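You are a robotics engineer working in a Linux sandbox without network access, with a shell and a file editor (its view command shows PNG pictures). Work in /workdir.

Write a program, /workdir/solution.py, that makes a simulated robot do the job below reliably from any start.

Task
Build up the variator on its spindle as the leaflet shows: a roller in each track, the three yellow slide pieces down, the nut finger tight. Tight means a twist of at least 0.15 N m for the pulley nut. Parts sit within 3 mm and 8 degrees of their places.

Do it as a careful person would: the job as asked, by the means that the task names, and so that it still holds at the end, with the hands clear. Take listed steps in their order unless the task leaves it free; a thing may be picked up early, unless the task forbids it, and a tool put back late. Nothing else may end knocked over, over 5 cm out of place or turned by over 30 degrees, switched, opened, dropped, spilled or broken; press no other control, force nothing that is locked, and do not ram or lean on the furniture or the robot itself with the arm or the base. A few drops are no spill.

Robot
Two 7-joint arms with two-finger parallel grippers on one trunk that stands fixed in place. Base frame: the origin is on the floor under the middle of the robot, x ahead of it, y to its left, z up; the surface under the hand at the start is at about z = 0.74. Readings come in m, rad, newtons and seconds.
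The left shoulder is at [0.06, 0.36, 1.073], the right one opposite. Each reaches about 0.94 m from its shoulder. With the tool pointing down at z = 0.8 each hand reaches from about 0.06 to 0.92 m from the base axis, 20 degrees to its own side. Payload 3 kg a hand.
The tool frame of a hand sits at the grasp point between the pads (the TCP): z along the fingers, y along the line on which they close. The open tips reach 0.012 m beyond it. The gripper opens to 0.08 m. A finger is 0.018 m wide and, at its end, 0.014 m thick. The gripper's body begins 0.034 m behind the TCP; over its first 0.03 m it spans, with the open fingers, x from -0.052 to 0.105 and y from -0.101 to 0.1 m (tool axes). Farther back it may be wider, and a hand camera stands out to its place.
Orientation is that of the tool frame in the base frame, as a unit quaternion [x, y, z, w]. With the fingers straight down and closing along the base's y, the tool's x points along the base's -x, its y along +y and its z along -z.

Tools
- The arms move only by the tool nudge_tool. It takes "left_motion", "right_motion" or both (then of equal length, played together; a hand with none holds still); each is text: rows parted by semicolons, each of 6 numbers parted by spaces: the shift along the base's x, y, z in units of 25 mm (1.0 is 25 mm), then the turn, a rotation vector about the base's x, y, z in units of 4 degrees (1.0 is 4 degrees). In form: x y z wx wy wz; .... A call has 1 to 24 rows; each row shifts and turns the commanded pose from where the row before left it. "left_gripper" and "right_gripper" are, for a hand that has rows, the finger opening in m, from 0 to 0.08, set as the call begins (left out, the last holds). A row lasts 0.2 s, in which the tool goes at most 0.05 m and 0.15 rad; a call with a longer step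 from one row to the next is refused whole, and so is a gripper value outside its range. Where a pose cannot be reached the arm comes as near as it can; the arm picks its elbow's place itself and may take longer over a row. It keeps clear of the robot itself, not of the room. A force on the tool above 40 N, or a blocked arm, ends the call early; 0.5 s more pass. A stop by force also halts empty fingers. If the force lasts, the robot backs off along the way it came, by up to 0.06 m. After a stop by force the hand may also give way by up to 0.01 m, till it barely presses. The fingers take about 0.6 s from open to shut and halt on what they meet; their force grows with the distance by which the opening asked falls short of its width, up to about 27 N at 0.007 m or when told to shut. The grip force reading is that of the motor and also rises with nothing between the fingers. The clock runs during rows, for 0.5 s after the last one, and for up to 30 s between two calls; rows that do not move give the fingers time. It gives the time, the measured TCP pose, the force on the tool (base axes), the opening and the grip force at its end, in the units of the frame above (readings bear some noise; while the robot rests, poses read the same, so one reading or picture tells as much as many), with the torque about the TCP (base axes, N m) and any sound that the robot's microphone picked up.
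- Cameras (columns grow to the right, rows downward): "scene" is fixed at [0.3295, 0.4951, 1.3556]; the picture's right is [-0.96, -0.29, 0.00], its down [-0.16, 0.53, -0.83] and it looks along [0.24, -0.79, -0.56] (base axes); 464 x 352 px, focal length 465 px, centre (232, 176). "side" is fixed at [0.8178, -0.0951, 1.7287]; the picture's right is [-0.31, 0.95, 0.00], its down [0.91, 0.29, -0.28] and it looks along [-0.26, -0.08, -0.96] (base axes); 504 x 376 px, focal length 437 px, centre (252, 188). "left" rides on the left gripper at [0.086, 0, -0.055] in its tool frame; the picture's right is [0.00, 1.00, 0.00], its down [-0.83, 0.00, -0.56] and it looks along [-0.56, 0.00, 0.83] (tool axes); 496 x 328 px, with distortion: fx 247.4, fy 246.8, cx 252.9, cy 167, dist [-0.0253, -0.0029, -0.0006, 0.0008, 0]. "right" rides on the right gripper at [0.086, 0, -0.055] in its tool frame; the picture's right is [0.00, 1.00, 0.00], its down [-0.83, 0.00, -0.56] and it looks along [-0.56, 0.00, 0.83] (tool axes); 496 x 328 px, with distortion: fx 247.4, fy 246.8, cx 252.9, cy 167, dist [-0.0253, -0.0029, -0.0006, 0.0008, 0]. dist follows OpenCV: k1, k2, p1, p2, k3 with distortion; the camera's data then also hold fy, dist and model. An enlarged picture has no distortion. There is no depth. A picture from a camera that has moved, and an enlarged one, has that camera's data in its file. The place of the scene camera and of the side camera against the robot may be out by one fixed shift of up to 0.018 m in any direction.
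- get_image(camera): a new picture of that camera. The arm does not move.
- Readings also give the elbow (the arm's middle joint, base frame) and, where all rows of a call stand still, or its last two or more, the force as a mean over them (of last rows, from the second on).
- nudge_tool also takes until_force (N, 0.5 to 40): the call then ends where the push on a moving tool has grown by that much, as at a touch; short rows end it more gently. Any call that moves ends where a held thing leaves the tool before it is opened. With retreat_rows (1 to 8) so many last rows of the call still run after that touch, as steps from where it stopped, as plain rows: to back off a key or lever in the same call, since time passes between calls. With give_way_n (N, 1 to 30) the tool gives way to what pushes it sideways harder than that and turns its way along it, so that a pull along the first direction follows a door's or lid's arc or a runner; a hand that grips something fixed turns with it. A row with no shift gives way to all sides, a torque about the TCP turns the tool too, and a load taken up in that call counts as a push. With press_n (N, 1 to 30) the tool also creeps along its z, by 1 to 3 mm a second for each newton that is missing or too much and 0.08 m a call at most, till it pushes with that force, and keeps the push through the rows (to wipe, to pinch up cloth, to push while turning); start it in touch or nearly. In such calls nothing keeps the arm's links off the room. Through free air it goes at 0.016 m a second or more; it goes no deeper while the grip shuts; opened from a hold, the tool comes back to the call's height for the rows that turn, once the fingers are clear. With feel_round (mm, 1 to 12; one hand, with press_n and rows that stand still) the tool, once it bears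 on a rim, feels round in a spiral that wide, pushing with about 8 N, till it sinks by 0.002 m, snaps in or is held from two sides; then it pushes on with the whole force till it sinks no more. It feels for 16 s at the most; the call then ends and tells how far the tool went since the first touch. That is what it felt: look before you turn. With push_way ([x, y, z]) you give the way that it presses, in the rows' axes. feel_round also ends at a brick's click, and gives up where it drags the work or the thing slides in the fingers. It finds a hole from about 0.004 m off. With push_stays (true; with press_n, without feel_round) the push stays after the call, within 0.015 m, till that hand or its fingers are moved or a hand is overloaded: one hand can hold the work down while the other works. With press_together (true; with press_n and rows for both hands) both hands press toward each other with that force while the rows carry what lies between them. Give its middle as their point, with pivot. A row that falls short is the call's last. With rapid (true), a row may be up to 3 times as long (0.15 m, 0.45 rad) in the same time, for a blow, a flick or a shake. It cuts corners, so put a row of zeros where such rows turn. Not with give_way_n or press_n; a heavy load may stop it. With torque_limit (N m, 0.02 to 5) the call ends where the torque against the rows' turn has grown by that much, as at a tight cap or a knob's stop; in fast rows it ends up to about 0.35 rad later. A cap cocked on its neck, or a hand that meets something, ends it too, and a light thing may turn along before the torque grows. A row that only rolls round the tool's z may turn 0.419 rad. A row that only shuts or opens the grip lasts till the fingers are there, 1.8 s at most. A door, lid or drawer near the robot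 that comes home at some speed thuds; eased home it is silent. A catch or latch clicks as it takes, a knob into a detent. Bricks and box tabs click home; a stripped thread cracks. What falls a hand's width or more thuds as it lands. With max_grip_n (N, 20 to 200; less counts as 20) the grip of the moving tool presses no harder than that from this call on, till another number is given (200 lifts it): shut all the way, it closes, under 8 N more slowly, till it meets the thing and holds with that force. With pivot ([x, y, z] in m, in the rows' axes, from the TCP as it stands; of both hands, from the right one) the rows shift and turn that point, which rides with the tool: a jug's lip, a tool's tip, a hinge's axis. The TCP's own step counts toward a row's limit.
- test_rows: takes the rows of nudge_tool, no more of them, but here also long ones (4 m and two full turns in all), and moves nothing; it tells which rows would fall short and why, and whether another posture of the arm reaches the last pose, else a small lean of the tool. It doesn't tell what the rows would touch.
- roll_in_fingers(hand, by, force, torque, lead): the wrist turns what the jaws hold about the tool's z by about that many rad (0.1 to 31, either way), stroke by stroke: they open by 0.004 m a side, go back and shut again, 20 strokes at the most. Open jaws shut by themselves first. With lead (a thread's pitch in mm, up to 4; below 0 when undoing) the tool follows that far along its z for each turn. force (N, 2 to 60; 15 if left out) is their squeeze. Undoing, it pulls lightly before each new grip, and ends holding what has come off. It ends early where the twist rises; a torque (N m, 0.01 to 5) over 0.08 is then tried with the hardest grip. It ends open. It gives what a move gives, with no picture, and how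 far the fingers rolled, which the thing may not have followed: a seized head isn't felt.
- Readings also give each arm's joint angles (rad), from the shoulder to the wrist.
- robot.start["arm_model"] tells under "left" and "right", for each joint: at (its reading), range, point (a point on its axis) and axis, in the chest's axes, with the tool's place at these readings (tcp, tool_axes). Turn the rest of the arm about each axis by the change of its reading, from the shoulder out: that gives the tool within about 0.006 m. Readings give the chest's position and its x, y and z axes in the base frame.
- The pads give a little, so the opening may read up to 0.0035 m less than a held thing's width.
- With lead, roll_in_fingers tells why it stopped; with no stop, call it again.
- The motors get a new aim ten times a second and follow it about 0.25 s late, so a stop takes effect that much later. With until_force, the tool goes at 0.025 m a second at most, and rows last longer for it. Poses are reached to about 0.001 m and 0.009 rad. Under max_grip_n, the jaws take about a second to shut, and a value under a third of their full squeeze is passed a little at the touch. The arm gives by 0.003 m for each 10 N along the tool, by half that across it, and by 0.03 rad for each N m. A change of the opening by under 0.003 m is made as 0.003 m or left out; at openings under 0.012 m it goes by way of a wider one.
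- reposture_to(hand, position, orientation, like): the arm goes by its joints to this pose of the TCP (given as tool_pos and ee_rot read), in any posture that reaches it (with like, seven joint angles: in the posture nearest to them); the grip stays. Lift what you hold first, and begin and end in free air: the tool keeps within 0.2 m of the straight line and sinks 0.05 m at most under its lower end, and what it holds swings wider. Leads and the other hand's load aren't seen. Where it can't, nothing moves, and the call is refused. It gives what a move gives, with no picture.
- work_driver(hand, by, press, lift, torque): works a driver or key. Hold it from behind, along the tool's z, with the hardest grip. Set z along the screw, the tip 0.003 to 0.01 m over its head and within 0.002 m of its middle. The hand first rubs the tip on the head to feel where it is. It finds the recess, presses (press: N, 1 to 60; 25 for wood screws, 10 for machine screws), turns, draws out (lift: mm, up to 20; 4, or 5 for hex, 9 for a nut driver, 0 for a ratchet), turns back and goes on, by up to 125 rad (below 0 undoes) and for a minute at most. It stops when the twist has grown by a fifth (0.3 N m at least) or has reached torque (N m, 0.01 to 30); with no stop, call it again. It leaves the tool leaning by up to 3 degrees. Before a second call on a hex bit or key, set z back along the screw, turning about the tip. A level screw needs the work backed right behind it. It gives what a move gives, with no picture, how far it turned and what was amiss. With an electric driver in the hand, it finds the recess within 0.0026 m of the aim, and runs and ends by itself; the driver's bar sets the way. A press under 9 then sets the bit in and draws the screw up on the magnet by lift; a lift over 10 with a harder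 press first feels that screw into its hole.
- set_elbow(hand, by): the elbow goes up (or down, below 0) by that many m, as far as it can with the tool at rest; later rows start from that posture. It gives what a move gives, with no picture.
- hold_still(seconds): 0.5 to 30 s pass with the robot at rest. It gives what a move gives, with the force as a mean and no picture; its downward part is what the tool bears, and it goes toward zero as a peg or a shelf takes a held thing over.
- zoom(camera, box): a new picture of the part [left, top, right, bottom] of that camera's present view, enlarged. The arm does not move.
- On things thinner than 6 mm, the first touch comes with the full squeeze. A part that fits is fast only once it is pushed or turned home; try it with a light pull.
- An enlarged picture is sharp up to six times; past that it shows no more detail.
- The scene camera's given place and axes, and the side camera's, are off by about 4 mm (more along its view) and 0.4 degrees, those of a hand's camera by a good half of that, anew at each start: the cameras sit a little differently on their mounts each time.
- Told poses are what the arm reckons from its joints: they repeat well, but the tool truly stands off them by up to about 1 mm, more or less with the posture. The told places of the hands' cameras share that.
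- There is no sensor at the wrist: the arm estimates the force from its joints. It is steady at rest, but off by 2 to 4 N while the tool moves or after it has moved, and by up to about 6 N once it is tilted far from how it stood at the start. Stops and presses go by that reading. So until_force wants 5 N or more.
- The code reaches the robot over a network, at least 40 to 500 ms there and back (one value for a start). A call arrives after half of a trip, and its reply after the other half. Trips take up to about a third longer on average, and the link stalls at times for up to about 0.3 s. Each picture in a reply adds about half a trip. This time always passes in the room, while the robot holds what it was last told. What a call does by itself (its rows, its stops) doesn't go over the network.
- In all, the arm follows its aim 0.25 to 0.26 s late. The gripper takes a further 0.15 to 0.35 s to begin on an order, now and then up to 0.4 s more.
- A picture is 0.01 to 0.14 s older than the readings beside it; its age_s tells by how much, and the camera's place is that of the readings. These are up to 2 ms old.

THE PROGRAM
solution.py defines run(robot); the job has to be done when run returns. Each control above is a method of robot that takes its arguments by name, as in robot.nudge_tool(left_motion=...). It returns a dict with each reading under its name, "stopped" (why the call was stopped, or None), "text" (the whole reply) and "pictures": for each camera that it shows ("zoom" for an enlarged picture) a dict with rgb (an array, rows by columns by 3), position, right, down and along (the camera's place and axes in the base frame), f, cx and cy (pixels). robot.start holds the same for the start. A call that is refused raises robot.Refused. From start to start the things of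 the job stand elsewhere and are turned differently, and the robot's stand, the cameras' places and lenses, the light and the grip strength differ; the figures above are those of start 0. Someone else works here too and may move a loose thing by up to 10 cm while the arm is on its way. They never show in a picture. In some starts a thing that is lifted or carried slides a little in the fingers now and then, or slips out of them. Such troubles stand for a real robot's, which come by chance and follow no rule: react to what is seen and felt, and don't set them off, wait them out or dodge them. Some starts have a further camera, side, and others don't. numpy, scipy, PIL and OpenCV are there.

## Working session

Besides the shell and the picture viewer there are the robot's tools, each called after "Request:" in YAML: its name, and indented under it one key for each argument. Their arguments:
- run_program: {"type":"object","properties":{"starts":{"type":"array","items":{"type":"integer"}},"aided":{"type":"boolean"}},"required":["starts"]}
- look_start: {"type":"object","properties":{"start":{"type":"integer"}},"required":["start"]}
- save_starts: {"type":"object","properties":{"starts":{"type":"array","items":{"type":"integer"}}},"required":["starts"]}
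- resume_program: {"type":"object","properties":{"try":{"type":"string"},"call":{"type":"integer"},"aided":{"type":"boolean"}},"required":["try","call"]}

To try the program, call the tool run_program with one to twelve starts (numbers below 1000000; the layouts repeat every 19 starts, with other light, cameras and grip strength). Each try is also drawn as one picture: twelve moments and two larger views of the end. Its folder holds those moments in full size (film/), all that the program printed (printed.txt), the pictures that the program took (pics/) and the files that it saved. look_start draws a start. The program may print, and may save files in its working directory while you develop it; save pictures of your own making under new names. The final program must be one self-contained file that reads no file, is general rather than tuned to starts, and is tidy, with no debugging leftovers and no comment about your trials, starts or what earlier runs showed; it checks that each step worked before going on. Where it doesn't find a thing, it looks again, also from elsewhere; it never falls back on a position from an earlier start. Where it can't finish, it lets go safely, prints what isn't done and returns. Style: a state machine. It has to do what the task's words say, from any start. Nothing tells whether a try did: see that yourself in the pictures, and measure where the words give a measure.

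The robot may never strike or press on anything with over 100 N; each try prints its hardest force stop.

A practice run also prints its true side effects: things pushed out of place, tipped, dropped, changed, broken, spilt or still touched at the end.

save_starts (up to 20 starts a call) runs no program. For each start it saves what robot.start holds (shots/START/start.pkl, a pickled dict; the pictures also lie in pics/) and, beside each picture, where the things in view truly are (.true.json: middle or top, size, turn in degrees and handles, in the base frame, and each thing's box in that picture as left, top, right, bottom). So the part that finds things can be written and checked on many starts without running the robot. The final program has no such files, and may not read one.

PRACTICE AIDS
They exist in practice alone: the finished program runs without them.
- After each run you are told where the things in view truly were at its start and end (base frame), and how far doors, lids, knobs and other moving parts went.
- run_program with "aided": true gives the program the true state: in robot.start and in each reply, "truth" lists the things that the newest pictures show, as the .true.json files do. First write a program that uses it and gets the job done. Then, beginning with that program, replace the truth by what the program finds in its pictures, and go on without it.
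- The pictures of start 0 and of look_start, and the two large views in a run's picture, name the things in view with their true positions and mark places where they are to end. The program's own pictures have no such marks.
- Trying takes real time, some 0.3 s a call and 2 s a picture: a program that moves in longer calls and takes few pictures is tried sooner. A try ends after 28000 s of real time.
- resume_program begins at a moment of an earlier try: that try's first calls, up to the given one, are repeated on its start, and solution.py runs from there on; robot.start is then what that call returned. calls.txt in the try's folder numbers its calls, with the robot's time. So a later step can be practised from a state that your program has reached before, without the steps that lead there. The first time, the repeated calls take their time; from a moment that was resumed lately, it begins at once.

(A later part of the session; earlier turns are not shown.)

View /tmp/m.png

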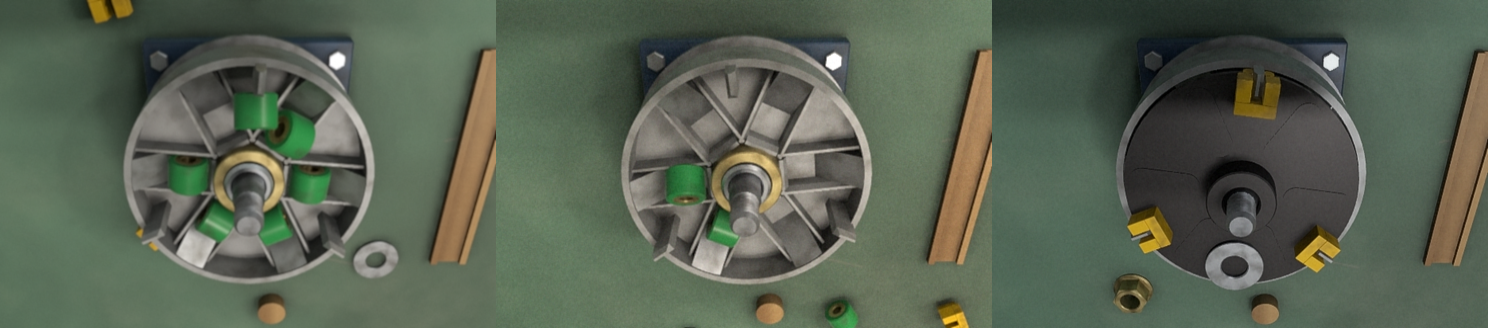

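```bash
cd /workdir/dev; wc -l p*.py; cat build.sh; cat p1_geometry.py p2_shapes.py
```

```text
  226 p1_geometry.py
  233 p2_shapes.py
  266 p3_seeing.py
  192 p4_arm.py
  245 p5_bench.py
  238 p6_planner.py
  536 p7_job.py
 1936 total
#!/bin/bash
cd /workdir/dev
cat p1_geometry.py p2_shapes.py p3_seeing.py p4_arm.py p5_bench.py p6_planner.py p7_job.py $@ > ../solution.py
python3 -c "import runpy; runpy.run_path('../solution.py')"; rm -f log.txt trace.txt fits.pkl
"""Builds up a variator on its spindle with the right arm.

The hand camera is calibrated on the spindle, every part is found by matching its shape to the
edges in enlarged pictures, and a state machine takes the parts through the leaflet's steps:
boss, sliding sheave, six rollers, ramp plate, three slide pieces, washer, nut.
"""
import itertools
from collections import namedtuple
from dataclasses import dataclass, field
from functools import cached_property

import cv2
import numpy as np
from scipy.spatial.transform import Rotation

MM = 0.001
DEG = np.pi / 180
UP = np.array([0.0, 0.0, 1.0])


# ---------------------------------------------------------------- geometry

def unit(v):
    v = np.asarray(v, float)
    return v / np.maximum(np.linalg.norm(v, axis=-1, keepdims=True), 1e-12)


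def pose(position=(0, 0, 0), turn=(0, 0, 0)):
    """A 4 x 4 pose, or a stack of them, from positions and rotation vectors."""
    position, turn = np.broadcast_arrays(np.asarray(position, float), np.asarray(turn, float))
    T = np.tile(np.eye(4), position.shape[:-1] + (1, 1))
    T[..., :3, :3] = Rotation.from_rotvec(np.array(turn)).as_matrix()
    T[..., :3, 3] = position
    return T


def frame(position, axes):
    """A pose from a position and its three axes."""
    return pose(position, Rotation.from_matrix(np.array(axes, float).T).as_rotvec())


def upright(x, y, z, yaw=0.0):
    return pose((x, y, z), (0, 0, yaw))


def inverse(T):
    return np.linalg.inv(T)


def carry(T, points):
    shift = T[:3, 3] if T.ndim == 2 else T[:, None, :3, 3]
    return np.asarray(points) @ np.swapaxes(T[..., :3, :3], -1, -2) + shift


def stepped(T, step):
    """T shifted by step[:3] and turned about its own origin by step[3:], in the outer axes."""
    moved = pose(T[:3, 3] + step[:3], step[3:])
    moved[:3, :3] = moved[:3, :3] @ T[:3, :3]
    return moved


def wrapped(angle, period=2 * np.pi):
    return (angle + period / 2) % period - period / 2


def yaw_of(T):
    return np.arctan2(T[..., 1, 0] - T[..., 0, 1], T[..., 0, 0] + T[..., 1, 1])


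def tilt_of(T):
    return np.arccos(np.clip(T[..., 2, 2], -1, 1))


def difference(T, U):
    """The step that takes T to U."""
    turn = Rotation.from_matrix(U[..., :3, :3] @ np.swapaxes(T[..., :3, :3], -1, -2)).as_rotvec()
    return np.concatenate([U[..., :3, 3] - T[..., :3, 3], turn], axis=-1)


def apart(T, U):
    return np.linalg.norm(U[..., :3, 3] - T[..., :3, 3], axis=-1)


def turn_onto(a, b):
    """The least turn that takes the direction a to b, as a rotation vector."""
    axis = np.cross(a, b) + (1e-9, 0, 0)
    return unit(axis) * np.arctan2(np.linalg.norm(axis), np.dot(a, b))


def raised(T, height):
    return pose(np.multiply.outer(height, UP)) @ T


def backed(T, distance):
    return T @ pose(np.multiply.outer(-distance, UP))


def ring(radius, z, count=48):
    a = np.arange(count) * 2 * np.pi / count
    return np.c_[radius * np.cos(a), radius * np.sin(a), np.full(count, float(z))]


def lathe(profile, count=48):
    return np.array([ring(r, z, count) for r, z in profile])


def capped(rings):
    rings = np.array(rings, float)
    ends = [np.broadcast_to(r.mean(0), r.shape)[None] for r in (rings[0], rings[-1])]
    return np.concatenate([ends[0], rings, ends[1]])


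def rectangle(x0, x1, y0, y1, z):
    return [(x0, y0, z), (x1, y0, z), (x1, y1, z), (x0, y1, z)]


def block(x0, x1, y0, y1, z0, z1):
    return capped([rectangle(x0, x1, y0, y1, z0), rectangle(x0, x1, y0, y1, z1)])


def spun(solid, degrees):
    return carry(upright(0, 0, 0, np.radians(degrees)), solid)


class Shape:
    """A body made of lofts (stacks of rings, in mm), with the edges that a camera can see of it.

    Its paint, if it has one, shows on at least the share of it that cover gives.
    """

    def __init__(self, solids, spacing, paint=None, cover=1.0):
        ends, normals, triangles = [], [], []
        for solid in solids:
            a = np.asarray(solid, float) * MM
            b = np.roll(a, -1, 1)
            n = unit(np.cross(b[1:] - a[:-1], a[1:] - b[:-1]))
            ends += [np.stack([a[1:-1], b[1:-1]], 2), np.stack([a[:-1], a[1:]], 2)]
            normals += [np.stack([n[:-1], n[1:]], 2), np.stack([np.roll(n, 1, 1), n], 2)]
            triangles += [np.stack([a[:-1], b[:-1], b[1:]], 2), np.stack([a[:-1], b[1:], a[1:]], 2)]
        ends = np.concatenate([e.reshape(-1, 2, 3) for e in ends])
        normals = np.concatenate([n.reshape(-1, 2, 3) for n in normals])
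        triangles = np.concatenate([t.reshape(-1, 3, 3) for t in triangles])
        area = np.linalg.norm(np.cross(triangles[:, 1] - triangles[:, 0], triangles[:, 2] - triangles[:, 0]), axis=1)
        self.triangles = triangles[area > 1e-11]
        self.corners = np.unique(self.triangles.reshape(-1, 3).round(6), axis=0)
        self.middle = (self.corners.min(0) + self.corners.max(0)) / 2
        self.radius = np.linalg.norm(self.corners - self.middle, axis=1).max()
        run = ends[:, 1] - ends[:, 0]
        length = np.linalg.norm(run, axis=1)
        bend = np.sum(normals[:, 0] * normals[:, 1], axis=1)
        real = (length > 1e-5) & (bend < 0.9999) & (np.linalg.norm(normals, axis=2).min(1) > 0.5)
        counts = np.where(real, np.maximum(1, np.round(length / (spacing * MM))), 0).astype(int)
        edge = np.repeat(np.arange(len(ends)), counts)
        share = (np.arange(len(edge)) - np.repeat(np.cumsum(counts) - counts, counts) + 0.5) / counts[edge]
        self.points = ends[edge, 0] + run[edge] * share[:, None]
        self.tangents = unit(run[edge])
        self.normals = normals[edge]
        self.crease = bend[edge] < 0.9
        self.paint, self.cover = paint, cover
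        self.inside = None if paint is None else self.middle + 0.85 * (self.skin(5) - self.middle)

    def skin(self, spacing):
        """Points all over the surface, about spacing (mm) apart."""
        points = [self.corners]
        for triangle in self.triangles:
            count = int(2 * np.ptp(triangle, axis=0).max() / (spacing * MM)) + 1
            u, v = np.triu_indices(count + 1)
            points.append(np.c_[u, v - u, count - v] @ triangle / count)
        points = np.concatenate(points)
        return points[np.unique(np.round(points / (spacing * MM)), axis=0, return_index=True)[1]]

    def edges(self, T, eye):
        """Indices of the edge points that the body itself does not hide from the eye."""
        facing = np.einsum('ijk,ik->ij', self.normals, self.points - carry(inverse(T), eye))
        index = np.flatnonzero((facing[:, 0] * facing[:, 1] < 0) | self.crease)
        return index[~self.hides(T, eye, carry(T, self.points[index]))]

    def hides(self, T, eye, points):
        """Which of the points lie behind the body, seen from the eye."""
        to_body = inverse(T)
        eye = carry(to_body, eye)
        rays = carry(to_body, points) - eye
        near = np.linalg.norm(np.cross(unit(rays), self.middle - eye), axis=1) < self.radius
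        hidden = np.zeros(len(rays), bool)
        if near.any():
            hidden[near] = self.depth(eye, rays[near]) < 0.997
        return hidden

    def depth(self, eye, rays):
        """How far along each ray, in its own lengths, the body is first met."""
        a, b, c = (self.triangles - eye).transpose(1, 0, 2)
        sides = [np.cross(a, b), np.cross(b, c), np.cross(c, a)]
        volume = np.sum(a * sides[1], axis=1)
        u, v, w = [rays.astype(np.float32) @ (s * np.sign(volume)[:, None]).T.astype(np.float32) for s in sides]
        ray, face = np.nonzero((u > 0) & (v > 0) & (w > 0))
        depth = np.full(len(rays), np.inf)
        np.minimum.at(depth, ray, np.abs(volume[face]) / (u[ray, face] + v[ray, face] + w[ray, face]))
        return depth


def tube(inner, outer, bottom, top, place=np.eye(4)):
    return place @ pose((bottom + top) / 2 * MM * UP), (top - bottom) / 2 * MM * UP, inner * MM, outer * MM


def brick(x0, x1, y0, y1, z0, z1, degrees=0):
    low, high = np.array([(x0, y0, z0), (x1, y1, z1)]) * MM
    return pose(turn=degrees * DEG * UP) @ pose((low + high) / 2), (high - low) / 2, 0, 0


class Hull:
    """Tubes and bricks that enclose a thing."""

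    def __init__(self, *pieces):
        self.pieces = [(np.float32(inverse(place)), np.float32(half), inner, outer) for place, half, inner, outer in pieces]
        corners = [carry(place, np.array(list(itertools.product((-1, 1), repeat=3))) * (half + (outer, outer, 0)))
                   for place, half, _, outer in pieces]
        self.corners = np.concatenate(corners)

    def distance(self, points):
        """How far each point, given in the thing's own axes, is from it."""
        least = np.inf
        for to_piece, half, inner, outer in self.pieces:
            x, y, z = np.maximum(np.abs(carry(to_piece, points)) - half, 0).T
            radius = np.hypot(x, y)
            least = np.minimum(least, np.hypot(np.maximum(np.maximum(radius - outer, inner - radius), 0), z))
        return least


# ---------------------------------------------------------------- the shapes of the things, in mm

def fixture_solids():
    profile = [(0, 19.5), (55, 19.5), (55, 22.5), (7, 31.5), (7, 71.5), (6, 74.5), (6, 89.5), (4.55, 91.5), (0, 91.5)]
    return [lathe(profile, 96), block(-49.7, 49.7, -49.7, 49.7, 0, 11.3)]


def boss_solids():
    return [lathe([(7.3, 0.85), (8.15, 0), (9.8, 0), (11.1, 1.3), (11.1, 28.8), (9.8, 30.1), (8.15, 30.1),
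                   (7.3, 29.25), (7.3, 0.85)])]


def rib_solids():
    rib = capped([rectangle(43, 53, -2, 2, 12.5), rectangle(43, 53, -2, 2, 38), rectangle(44, 53, -1, 1, 40)])
    return [spun(rib, angle) for angle in (0, 120, 240)]


def sheave_solids():
    """The guide ribs stand at 0, 120 and 240 degrees, the roller tracks at 30 degrees from them."""
    solids = [lathe([(11.3, 0), (16, 0), (55, 10.5), (55, 30.2), (51.9, 30.2), (51.9, 11.5), (16, 11.5), (16, 28.2),
                     (15.4, 28.8), (11.3, 28.8), (11.3, 0)], 72)]
    ramp = capped([[(31, y, 11.5), (51.5, y, 11.5), (51.5, y, 29)] for y in (-7.6, 7.6)])
    for angle in range(30, 390, 60):
        solids += [spun(solid, angle) for solid in
                   (block(16, 51, 7.6, 8.9, 11.5, 22.3), block(16, 51, -8.9, -7.6, 11.5, 22.3), ramp)]
    return solids + rib_solids()


def roller_solids():
    """The axis lies along y, through the origin."""
    tube = lathe([(3.5, -7.1), (8.35, -7.1), (9.15, -6.3), (9.15, 6.3), (8.35, 7.1), (3.5, 7.1), (3.5, -7.1)], 40)
    return [carry(pose(turn=(90 * DEG, 0, 0)), tube)]


def plate_solids():
    """The notches lie at 0, 120 and 240 degrees."""
    side = np.arcsin(6.5 / 51)
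    third = [(38.7, -6.5, 0), (38.7, 6.5, 0)]
    third += [(51 * np.cos(a), 51 * np.sin(a), 0) for a in np.linspace(side, 120 * DEG - side, 24)]
    hub = [(14 * np.cos(a), 14 * np.sin(a), 0) for a in np.r_[-30, 30, np.linspace(31, 89, 24)] * DEG]
    outline, inner = (np.concatenate([spun(points, angle) for angle in (0, 120, 240)]) for points in (third, hub))
    up = 3 * UP
    return [np.array([inner, outline, outline + up, inner + up]),
            lathe([(15, 2), (15, 3), (15, 13.5), (14.5, 14), (7.8, 14), (7.3, 13.5), (7.3, 0)])]


def slide_solids():
    """The slot opens toward +x."""
    solids = [block(-7, -2.1, -8, 8, 6.3, 15),
              capped([rectangle(-4, -2.1, -4.8, 4.8, 0), rectangle(-5.4, -2.1, -6.1, 6.1, 2),
                      rectangle(-5.4, -2.1, -6.1, 6.1, 6.3)])]
    for k in (1, -1):
        solids += [block(-2.1, 6.5, 2.4 * k, 8 * k, 6.3, 15),
                   capped([rectangle(-2.1, 6.5, 3.1 * k, 4.8 * k, 0), rectangle(-2.1, 6.5, 2.4 * k, 6.1 * k, 2),
                           rectangle(-2.1, 6.5, 2.4 * k, 6.1 * k, 6.3)])]
    return solids


def washer_solids():
    return [lathe([(6.3, 0), (14, 0), (14, 3), (6.3, 3), (6.3, 0)])]


def nut_solids():
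    """Two of the flats face +y and -y."""
    corner = 19 / np.sqrt(3)
    return [lathe([(6, 0), (13, 0), (13, 1.2), (11.8, 2.1), (6, 2.1)]),
            np.array([ring(9, 2, 6), ring(corner, 2.1, 6), ring(corner, 12.4, 6), ring(9, 12.4, 6)]),
            lathe([(9.4, 12.4), (8.9, 13), (6, 13), (6, 0)])]


def pad_solids():
    """One fingertip in the tool's axes, its face at y = 0."""
    return [capped([rectangle(-8.8, 8.8, y0, y1, -7), rectangle(-8.8, 8.8, y0, y1, 8.1), rectangle(-4.5, 4.5, y0, y1, 11)])
            for y0, y1 in ((0, 9.3), (9.3, 14.3))]


def shank_solids():
    return [capped([rectangle(-9, 9, 8, 16, -7), rectangle(-11, 11, 19, 29, -25), rectangle(-11, 11, 12, 29, -38)])]


def palm_solids():
    return [block(-22, 22, -104, 104, -60, -34), block(-32, 32, -104, 104, -105, -60),
            block(-54, -28, -19, 19, -86, -44), block(74, 114, -16, 16, -88, -48), block(32, 74, -12, 12, -100, -64)]


def wrist_solids():
    return [lathe([(0, -270), (58, -270), (58, -105), (0, -105)], 16)]


FIXTURE = Shape(fixture_solids(), 1.6)
RIBS = Shape(rib_solids(), 0.8)
PAD = Shape(pad_solids(), 0.6)
FINGER = Shape([solid * (1.04, 1.02, 1.04) - (0, 0.2, 0) for solid in pad_solids() + shank_solids()], 2)
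PALM = Shape(palm_solids(), 5)
TIP = 12.5 * MM
TIP_SKIN = PAD.skin(3.5) + (0, 0, TIP - PAD.corners[:, 2].max())
FINGER_SKIN = np.concatenate([TIP_SKIN, Shape(shank_solids() + [block(-9, 9, 0, 14, -34, -7)], 2).skin(5)])
ARM_SKIN = np.concatenate([PALM.skin(7), Shape(wrist_solids(), 5).skin(30)])
FIXTURE_HULL = Hull(tube(0, 7, 0, 92), tube(0, 25, 0, 31.5), tube(0, 40, 19.5, 28), tube(0, 55, 19.5, 25),
                    brick(-50, 50, -50, 50, 0, 11.3), *(brick(52, 64, -6, 6, 0, 16, angle) for angle in range(45, 360, 90)))
SHEAVE_HULL = Hull(tube(0, 55, 0, 11.5), tube(0, 16, 0, 29), tube(52, 55, 0, 30.2),
                   *(brick(16, 51, -8.9, 8.9, 0, 22.3, angle) for angle in range(30, 360, 60)),
                   *(brick(45, 51, -7.6, 7.6, 0, 29, angle) for angle in range(30, 360, 60)),
                   *(brick(43, 53, -2, 2, 0, 40, angle) for angle in range(0, 360, 120)))
VARIATOR_HULL = Hull(tube(0, 55, 19.5, 73))


def both_fingers(points, gap):
    side = points + (0, gap / 2, 0)
    return np.concatenate([side, side * (1, -1, 1)])


# ---------------------------------------------------------------- the kinds of parts

DOWN = pose(turn=(0, np.pi, 0))
MAT, GREY, GREEN, GOLD, WOOD, UNSEEN = range(6)
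X, Y, Z = np.eye(3)
ALL_ROUND = ring(1, 0, 24)
Grip = namedtuple('Grip', 'centre axes width bite least', defaults=[1])


def pointing_down(position, yaw=0.0, pitch=0.0):
    """A tool pose; at yaw 0 the camera is on the robot's side, and a positive pitch lifts it."""
    return upright(*position, yaw) @ DOWN @ pose(turn=(0, pitch, 0))


@dataclass(eq=False)
class Kind:
    """What is known of one kind of part. Lengths are in mm and angles in degrees.

    grips: where the pads can take it, along which lines, and how far the tips go past that place,
        as a rule and at the least; it is fitted with the first one.
    seat: the radius and the height of its place, from the foot of the fixture.
    entry, drop: how far above its place it begins to engage, and from how far it may be let go.
    period: the turn after which it looks the same; spin: the axis about which it is round.
    fallen: the directions that point up when it has fallen over.
    lean: how far it may lean on a rest; tipping: the tilt from which it still drops upright.
    """
    name: str
    shape: Shape
    hull: Hull
    grips: list
    seat: tuple
    entry: float
    drop: float
    count: int = 1
    period: float = 0
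    spin: np.ndarray = None
    fallen: tuple = ()
    lean: float = 0
    tipping: float = 5

    def __post_init__(self):
        self.skin = self.shape.skin(5)

    def up(self, T):
        """The direction in it that points up when it is ready to be fitted."""
        if self.spin is Y:
            return unit(UP - T[..., 2:3, 1] * T[..., :3, 1] + 1e-6 * T[..., :3, 2])
        return T[..., :3, 2] * (np.where(T[..., 2:3, 2] < 0, -1, 1) if self.spin is Z else 1)

    def askew(self, T):
        return np.arccos(np.clip(self.up(T)[..., 2], -1, 1))

    def plainest(self, T):
        """Among the poses in which a round part looks the same, the one with a level axis across it."""
        if self.spin is None:
            return T
        axis = T[:3, 1] if self.spin is Y else self.up(T)
        level = unit(np.cross(axis + 1e-6 * X, UP))
        axes = [level, axis, np.cross(level, axis)] if self.spin is Y else [np.cross(level, axis), level, axis]
        return frame(carry(T, self.shape.middle), axes) @ pose(-self.shape.middle)

    def standing(self, T, level):
        """The pose moved up or down till the part bears on this level."""
        return raised(T, level - carry(T, self.shape.corners)[:, 2].min())

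    def turned(self, T, turn):
        middle = carry(T, self.shape.middle)
        return pose(middle, turn) @ pose(-middle) @ T

    def at_rest(self, T, level):
        """The nearest pose in which it lies still on this level."""
        ups = [self.up(T)] + [T[:3, :3] @ spun(unit(way), turn) for way in self.fallen for turn in range(0, 360, self.period or 360)]
        return self.standing(self.turned(T, turn_onto(max(ups, key=lambda up: up[2]), UP)), level)

    def ways_to_lie(self, point, level):
        """Rough poses about a point, for all the ways in which it may lie on this level."""
        ready = [upright(0, 0, 0, yaw * DEG) for yaw in np.arange(0, self.period or 1, 12)]
        poses = ready + [pose(turn=self.lean * DEG * axis) @ T for T in ready for axis in ring(1, 0, 8) if self.lean]
        poses += [pose(turn=yaw * DEG * UP) @ pose(turn=turn_onto(unit(way), UP))
                  for way in self.fallen for yaw in (np.arange(0, 360, 15) if way is not self.spin else [0])]
        return [self.standing(pose(point - carry(T, self.shape.middle)) @ T, level) for T in poses]


BOSS = Kind('boss', Shape(boss_solids(), 0.8, GREY, 0.25), Hull(tube(0, 11, 0, 30)),
            [Grip((0, 0, 25), ALL_ROUND, 22, 5.5), Grip((0, 0, 5), [Y, -Y], 22, 5.5)],
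            seat=(0, 30.2), entry=62, drop=8, spin=Z, fallen=(X,), tipping=23)
SHEAVE = Kind('sliding sheave', Shape(sheave_solids(), 1.5, GREY, 0.6), SHEAVE_HULL,
              [Grip((0, 0, 26.5), ALL_ROUND, 32, 3)], seat=(0, 30), entry=62, drop=4, period=120, lean=14)
ROLLER = Kind('roller', Shape(roller_solids(), 0.6, GREEN, 0.9), Hull(tube(0, 9.15, -7.1, 7.1, pose(turn=90 * DEG * X))),
              [Grip((-2.3, 0, 0), [Y, -Y], 14, -2), Grip((0, 0, 0), [Y, -Y], 14, 4, -4.5), Grip((0, 0, 0), [X, -X], 18, 4),
               Grip((0, 0, 0), ALL_ROUND[:, (0, 2, 1)], 18, 3, -3)],
              seat=(28, 50), entry=14, drop=9.5, count=6, period=180, spin=Y, fallen=(Y, -Y), tipping=25)
PLATE = Kind('ramp plate', Shape(plate_solids(), 1.2, GREY, 0.7), Hull(tube(0, 51, 0, 2), tube(0, 15, 0, 14)),
             [Grip((0, 0, 10), ALL_ROUND, 30, 4)], seat=(0, 60.2), entry=32, drop=3, period=120, lean=7)
SLIDE = Kind('slide piece', Shape(slide_solids(), 0.6, GOLD, 0.9), Hull(brick(-7, 6.5, -8, 8, 0, 15)),
             [Grip((0, 0, 11.5), [Y, -Y], 16, 3.5), Grip((-0.25, 0, 11.5), [X, -X], 13.5, 3.5), Grip((0, 0, 7.5), [Z, -Z], 15, 4)],
             seat=(44.9, 57), entry=14, drop=2.5, count=3, period=360, fallen=(X, -X, Y, -Y, -Z), tipping=23)
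WASHER = Kind('washer', Shape(washer_solids(), 0.6, GREY, 0.6), Hull(tube(0, 14, 0, 3)),
              [Grip((0, 0, 1.5), ALL_ROUND, 28, 4, 0.5)], seat=(0, 74), entry=18, drop=8, spin=Z, lean=28, tipping=30)
NUT = Kind('nut', Shape(nut_solids(), 0.6, GOLD, 0.65), Hull(tube(0, 11, 0, 13), tube(0, 13, 0, 2)),
           [Grip((0, 0, 7.5), ALL_ROUND[2::4], 19, 3.5), Grip((0, 0, 1), ALL_ROUND, 26, 4, 2)],
           seat=(0, 77), entry=15, drop=10.5, period=60,
           fallen=(-Z, (0, 0.96, -0.28)), tipping=48)
STEPS = [BOSS, SHEAVE, ROLLER, PLATE, SLIDE, WASHER, NUT]


@dataclass(eq=False)
class Part:
    kind: Kind
    pose: np.ndarray
    seated: bool = False
    on_table: bool = True
    score: float = 1.0
    missed: list = field(default_factory=list)
    rechecks: int = 0

    @property
    def middle(self):
        return carry(self.pose, self.kind.shape.middle)
```

```bash
cd /workdir/dev; cat p3_seeing.py
```

```text
# ---------------------------------------------------------------- seeing

Fit = namedtuple('Fit', 'pose score')
HEADINGS = 8
SURE = 0.28
BEYOND_DOUBT = 0.4
TINTS = [(MAT, (0, 0)), (GREY, (-0.18, -0.12)), (GREEN, (0.42, 0.28)), (GOLD, (-0.35, 0.72)), (GOLD, (-0.24, 0.26)),
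         (WOOD, (-0.40, 0.18))]


class View:
    """A picture with the pose of its camera."""

    def __init__(self, picture, mount_error, mat_tint=None):
        self.rgb = np.asarray(picture['rgb'])
        self.height, self.width = self.rgb.shape[:2]
        self.told = frame(picture['position'], [picture['right'], picture['down'], picture['along']])
        self.focal = np.array([picture['f'], picture.get('fy', picture['f'])], float)
        self.centre = np.array([picture['cx'], picture['cy']], float) - 0.5
        self.dist = np.array(picture.get('dist', np.zeros(5)), float)
        exposure = 100 / max(np.median(self.rgb), 30)
        self.smooth = cv2.GaussianBlur(16 * np.sqrt(self.rgb.astype(np.float32) * np.float32(exposure) + 6), (0, 0), 0.9)
        self.grain = float(np.median(np.linalg.norm(self.smooth[1:] - self.smooth[:-1], axis=2)))
        self.mat_tint = mat_tint
        self.screens = []
        self.correct(mount_error)

    def correct(self, mount_error):
        self.T = self.told @ mount_error
        self.eye = self.T[:3, 3]

    def project(self, points):
        p = (np.asarray(points, float) - self.eye) @ self.T[:3, :3]
        z = np.maximum(p[..., 2], 1e-3)
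        x, y = p[..., 0] / z, p[..., 1] / z
        if self.dist.any():
            k1, k2, p1, p2, k3 = self.dist[:5]
            r2 = np.minimum(x * x + y * y, 2.5)
            gain = 1 + r2 * (k1 + r2 * (k2 + r2 * k3))
            x, y = (x * gain + 2 * p1 * x * y + p2 * (r2 + 2 * x * x),
                    y * gain + 2 * p2 * x * y + p1 * (r2 + 2 * y * y))
        return np.stack([x, y], -1) * self.focal + self.centre

    def rays(self, pixels):
        xy = (np.asarray(pixels, float).reshape(-1, 2) - self.centre) / self.focal
        if self.dist.any():
            xy = cv2.undistortPoints(xy[:, None], np.eye(3), self.dist)[:, 0]
        return np.c_[xy, np.ones(len(xy))] @ self.T[:3, :3].T

    def on_level(self, pixels, z):
        rays = self.rays(pixels)
        return self.eye + rays * ((z - self.eye[2]) / rays[:, 2])[:, None]

    def pixels_per_m(self, point):
        return self.focal[0] / ((point - self.eye) @ self.T[:3, 2])

    def inside(self, pixels, margin=2):
        return np.all((pixels >= margin) & (pixels <= np.array([self.width, self.height]) - 1 - margin), axis=-1)

    @staticmethod
    def sample(image, pixels):
        grid = np.asarray(pixels, np.float32)
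        return cv2.remap(image, grid[..., 0], grid[..., 1], cv2.INTER_LINEAR, borderMode=cv2.BORDER_REPLICATE)

    def tint(self):
        """The colour without its brightness: the logarithms of green over red and of green over blue."""
        light = np.log(cv2.GaussianBlur(self.rgb.astype(np.float32), (0, 0), 1.2) + 8)
        return light[..., 1:2] - light[..., ::2]

    @cached_property
    def paints(self):
        """For each pixel, the paint whose tint is nearest, given how the mat looks in this light."""
        names, tints = zip(*TINTS)
        misses = self.tint()[:, :, None] - np.float32(np.add(tints, self.mat_tint))
        return np.uint8(names)[np.argmin(np.sum(misses ** 2, axis=3), axis=2)]

    def trust(self, slope):
        """From 0 to 1: how surely a slope of the picture's colour is an edge."""
        excess = np.maximum(slope - self.grain - 0.3, 0)
        return excess / (excess + 2.0)

    def shows(self, points):
        """Which of the points are in the picture and behind none of its screens."""
        shown = self.inside(self.project(points), 3)
        for shape, place in self.screens:
            shown[shown] = ~shape.hides(place, self.eye, points[shown])
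        return shown

    def outline(self, shape, T):
        """The shape's edge points in sight: their places, their pixels and their normals in the picture."""
        index = shape.edges(T, self.eye)
        index = index[self.shows(carry(T, shape.points[index]))]
        points = carry(T, shape.points[index])
        pixels = self.project(points)
        along = unit(self.project(points + 1e-4 * shape.tangents[index] @ T[:3, :3].T) - pixels)
        return points, pixels, np.c_[-along[:, 1], along[:, 0]]

    def share_in_sight(self, shape, T):
        return np.mean(self.shows(carry(T, shape.points[shape.edges(T, self.eye)])))

    def drawn_toward(self, shape, T, expected, most):
        """T moved along the line of sight, on which one picture says little, toward the pose that was expected."""
        middle = carry(T, shape.middle)
        ray = unit(middle - self.eye)
        return pose(ray * np.clip((carry(expected, shape.middle) - middle) @ ray, -most, most)) @ T

    def find_edges(self, pixels, normal, reach):
        """Along each normal: the offset to the picture's edge, and the trust in that edge."""
        if not len(pixels):
            return np.zeros(0), np.zeros(0)
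        along = np.c_[normal[:, 1], -normal[:, 0]]
        steps = np.arange(-reach - 1.5, reach + 1.6, 0.5)
        line = pixels[:, None] + steps[None, :, None] * normal[:, None]
        profile = sum(self.sample(self.smooth, line + k * along[:, None]) for k in (-2, -1, 0, 1, 2)) / 5
        slope = np.linalg.norm(profile[:, 2:] - profile[:, :-2], axis=2)
        left, mid, right = slope[:, :-2], slope[:, 1:-1], slope[:, 2:]
        offsets = steps[2:-2]
        merit = np.where((mid >= left) & (mid > right), self.trust(mid), 0)
        best = np.argmax(merit * np.exp(-0.5 * (offsets / reach) ** 2), axis=1)
        pick = np.arange(len(best)), best
        fine = 0.25 * (left[pick] - right[pick]) / np.minimum(left[pick] - 2 * mid[pick] + right[pick], -1e-6)
        return offsets[best] + np.clip(fine, -0.5, 0.5), merit[pick]

    @cached_property
    def headings(self):
        """Half-size maps of the evidence for an edge, one for each direction of its normal."""
        gx, gy = (cv2.Sobel(self.smooth, cv2.CV_32F, *order) / 8 for order in ((1, 0), (0, 1)))
        maps = []
        for angle in np.arange(HEADINGS) * np.pi / HEADINGS:
            c, s = np.float32(np.cos(angle)), np.float32(np.sin(angle))
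            across, along = np.linalg.norm(gx * c + gy * s, axis=2), np.linalg.norm(gy * c - gx * s, axis=2)
            evidence = self.trust(across) * across ** 2 / (across ** 2 + 4 * along ** 2 + 1e-6)
            maps.append(cv2.GaussianBlur(evidence, (0, 0), 1.5)[::2, ::2])
        return np.array(maps)

    def painted(self, shape, T):
        """From 0 to 1: how fully the picture has the shape's paint where the pose puts it."""
        if shape.paint is None:
            return 1.0
        points = carry(T, shape.inside[::1 + len(shape.inside) // 200])
        columns, rows = np.round(self.project(points[self.shows(points)])).astype(int).T
        return min(1.0, np.sum(self.paints[rows, columns] == shape.paint) / max(len(rows), 8) / shape.cover)


def slide_over(view, shape, T, radius):
    """The best match among all level shifts of a pose up to radius."""
    _, pixels, normal = view.outline(shape, T)
    if len(pixels) < 20:
        return Fit(T, 0.0)
    keep = slice(None, None, 1 + len(pixels) // 250)
    heading = np.round(np.arctan2(normal[keep, 1], normal[keep, 0]) / np.pi * HEADINGS).astype(int) % HEADINGS
    middle = carry(T, shape.middle)
    span = int(radius * view.pixels_per_m(middle) / 2) + 1
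    padded = np.pad(view.headings, ((0, 0), (span, span + 1), (span, span + 1)))
    total = np.zeros((2 * span + 1, 2 * span + 1), np.float32)
    for k, (u, v) in zip(heading, np.round(pixels[keep] / 2).astype(int)):
        total += padded[k, v:v + 2 * span + 1, u:u + 2 * span + 1]
    row, column = np.unravel_index(np.argmax(total), total.shape)
    moved = view.on_level(view.project(middle) + 2 * (np.array([column, row]) - span), middle[2])[0]
    T = pose(moved - middle) @ T
    return Fit(T, float(total[row, column]) / len(heading) * view.painted(shape, T))


def robust_step(jacobian, residual, weight, scale, prior, offset):
    """A least-squares step that lets stray edges go and keeps near the prior (given as inverse spreads)."""
    step = np.zeros(jacobian.shape[1])
    for _ in range(5):
        w = weight / (1 + ((residual - jacobian @ step) / scale) ** 2) / scale ** 2
        step = np.linalg.solve(jacobian.T @ (jacobian * w[:, None]) + prior.T @ prior,
                               jacobian.T @ (w * residual) - prior.T @ prior @ offset)
    return step


def edge_terms(view, shape, T, reach, pivot):
    """How the shape's edges miss the picture's, and how a shift and a turn about pivot would move them."""
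    points, pixels, normal = view.outline(shape, T)
    offset, trust = view.find_edges(pixels, normal, reach)
    gradient = np.stack([np.sum((view.project(points + 1e-5 * axis) - pixels) * normal, axis=1) / 1e-5
                         for axis in np.eye(3)], axis=1)
    jacobian = np.c_[gradient, np.cross(points - pivot, gradient)]
    return jacobian, offset, trust * min(1, 80 / max(len(points), 1))


def agreement(view, shape, T):
    """From 0 to 1: how well the picture shows the shape's edges and paint where they should be."""
    _, pixels, normal = view.outline(shape, T)
    if len(pixels) < 20:
        return 0.0
    offset, trust = view.find_edges(pixels, normal, 3)
    width = max(0.9, 0.16 * MM * view.pixels_per_m(T[:3, 3]))
    return float(np.mean(trust * np.exp(-0.5 * (offset / width) ** 2))) * view.painted(shape, T)


def refine(views, shape, T, slack, axes=np.eye(3), spin=None):
    """Fits the shape's edges to the pictures; slack gives the spreads (mm, degrees) of the start pose in axes."""
    spread = np.array(slack, float) * (MM, MM, MM, DEG, DEG, DEG)
    prior = np.kron(np.eye(2), axes.T) / spread[:, None]
    if spin is not None:
        prior = np.vstack([prior, np.r_[0, 0, 0, T[:3, :3] @ spin] / (0.01 * DEG)])
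    total = np.zeros(6)
    for reach in (10, 7, 5, 4, 3, 2):
        pivot = carry(T, shape.middle)
        terms = [edge_terms(view, shape, T, reach, pivot) for view in views]
        jacobian, offset, weight = (np.concatenate(column) for column in zip(*terms))
        step = robust_step(jacobian, offset, weight, reach / 4, prior, total)
        total += step
        T = pose(pivot + step[:3], step[3:]) @ pose(-pivot) @ T
    return Fit(T, float(np.mean([agreement(view, shape, T) for view in views])))


def best_fit(view, shape, poses, radius, slack, axes=np.eye(3), spin=None, tries=3):
    """Slides each pose over the picture and refines the most promising ones."""
    rough = sorted((slide_over(view, shape, T, radius) for T in poses), key=lambda fit: -fit.score)
    fits = [refine([view], shape, fit.pose, slack, axes, spin) for fit in rough[:tries]]
    return max(fits, key=lambda fit: fit.score)


FREE = (6, 6, 6, 10, 10, 10)
LEVEL = (6, 6, 0.01, 0.01, 0.01, 10)
TURNING = (0.01, 0.01, 0.01, 0.01, 0.01, 3)


def recognise(view, kind, point, level, table, radius, known=()):
    """The best fit of a kind of part about a point, and whether it lies plainly on the table."""
    rough = sorted((slide_over(view, kind.shape, T, radius) for T in kind.ways_to_lie(point, level) + list(known)),
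                   key=lambda fit: -fit.score)
    results = []
    for fit in rough[:6 if kind.fallen or kind.lean else 3]:
        fit = refine([view], kind.shape, fit.pose, FREE, spin=kind.spin)
        results.append((fit, False))
        lying = kind.at_rest(fit.pose, table)
        middle, height = carry(fit.pose, kind.shape.middle), carry(lying, kind.shape.middle)[2]
        if abs(middle[2] - height) < 0.04 * np.linalg.norm(middle - view.eye):
            lying = pose(view.on_level(view.project(middle), height)[0] - carry(lying, kind.shape.middle)) @ lying
            results.append((refine([view], kind.shape, lying, LEVEL, spin=kind.spin), True))
    return max(results, key=lambda result: result[0].score * (1.2 if result[1] else 1))


def calibrate(fixture_views, finger_views, fixture, mount_error):
    """The hand camera's true seat and the fixture's pose, from pictures of the fixture and of the fingertips."""
    prior = np.diag(1 / np.array([4 * MM] * 3 + [0.5 * DEG] * 3 + [20 * MM] * 3 + [5 * DEG]))
    total = np.zeros(10)
    for reach in (24, 16, 10, 6, 4, 3, 2, 2):
        sights = [(view, FIXTURE, fixture) for view in fixture_views]
        sights += [(view, PAD, place) for view, places in finger_views for place in places]
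        rows = []
        for view, shape, T in sights:
            view.correct(mount_error)
            by_camera, offset, weight = edge_terms(view, shape, T, reach, view.eye)
            by_fixture = np.zeros((len(offset), 4))
            if shape is FIXTURE:
                by_fixture[:, :3] = by_camera[:, :3]
                by_fixture[:, 3] = by_camera[:, 5] + np.cross(view.eye - T[:3, 3], by_camera[:, :3])[:, 2]
            else:
                weight = weight * 0.05
            rows.append((np.c_[-by_camera @ np.kron(np.eye(2), view.T[:3, :3]), by_fixture], offset, weight))
        jacobian, offset, weight = (np.concatenate(column) for column in zip(*rows))
        step = robust_step(jacobian, offset, weight, reach / 4, prior, total)
        total += step
        mount_error = mount_error @ pose(step[:3], step[3:6])
        fixture = stepped(fixture, np.r_[step[6:9], 0, 0, step[9]])
    for view in fixture_views:
        view.correct(mount_error)
    return mount_error, Fit(fixture, min(agreement(view, FIXTURE, fixture) for view in fixture_views))
```

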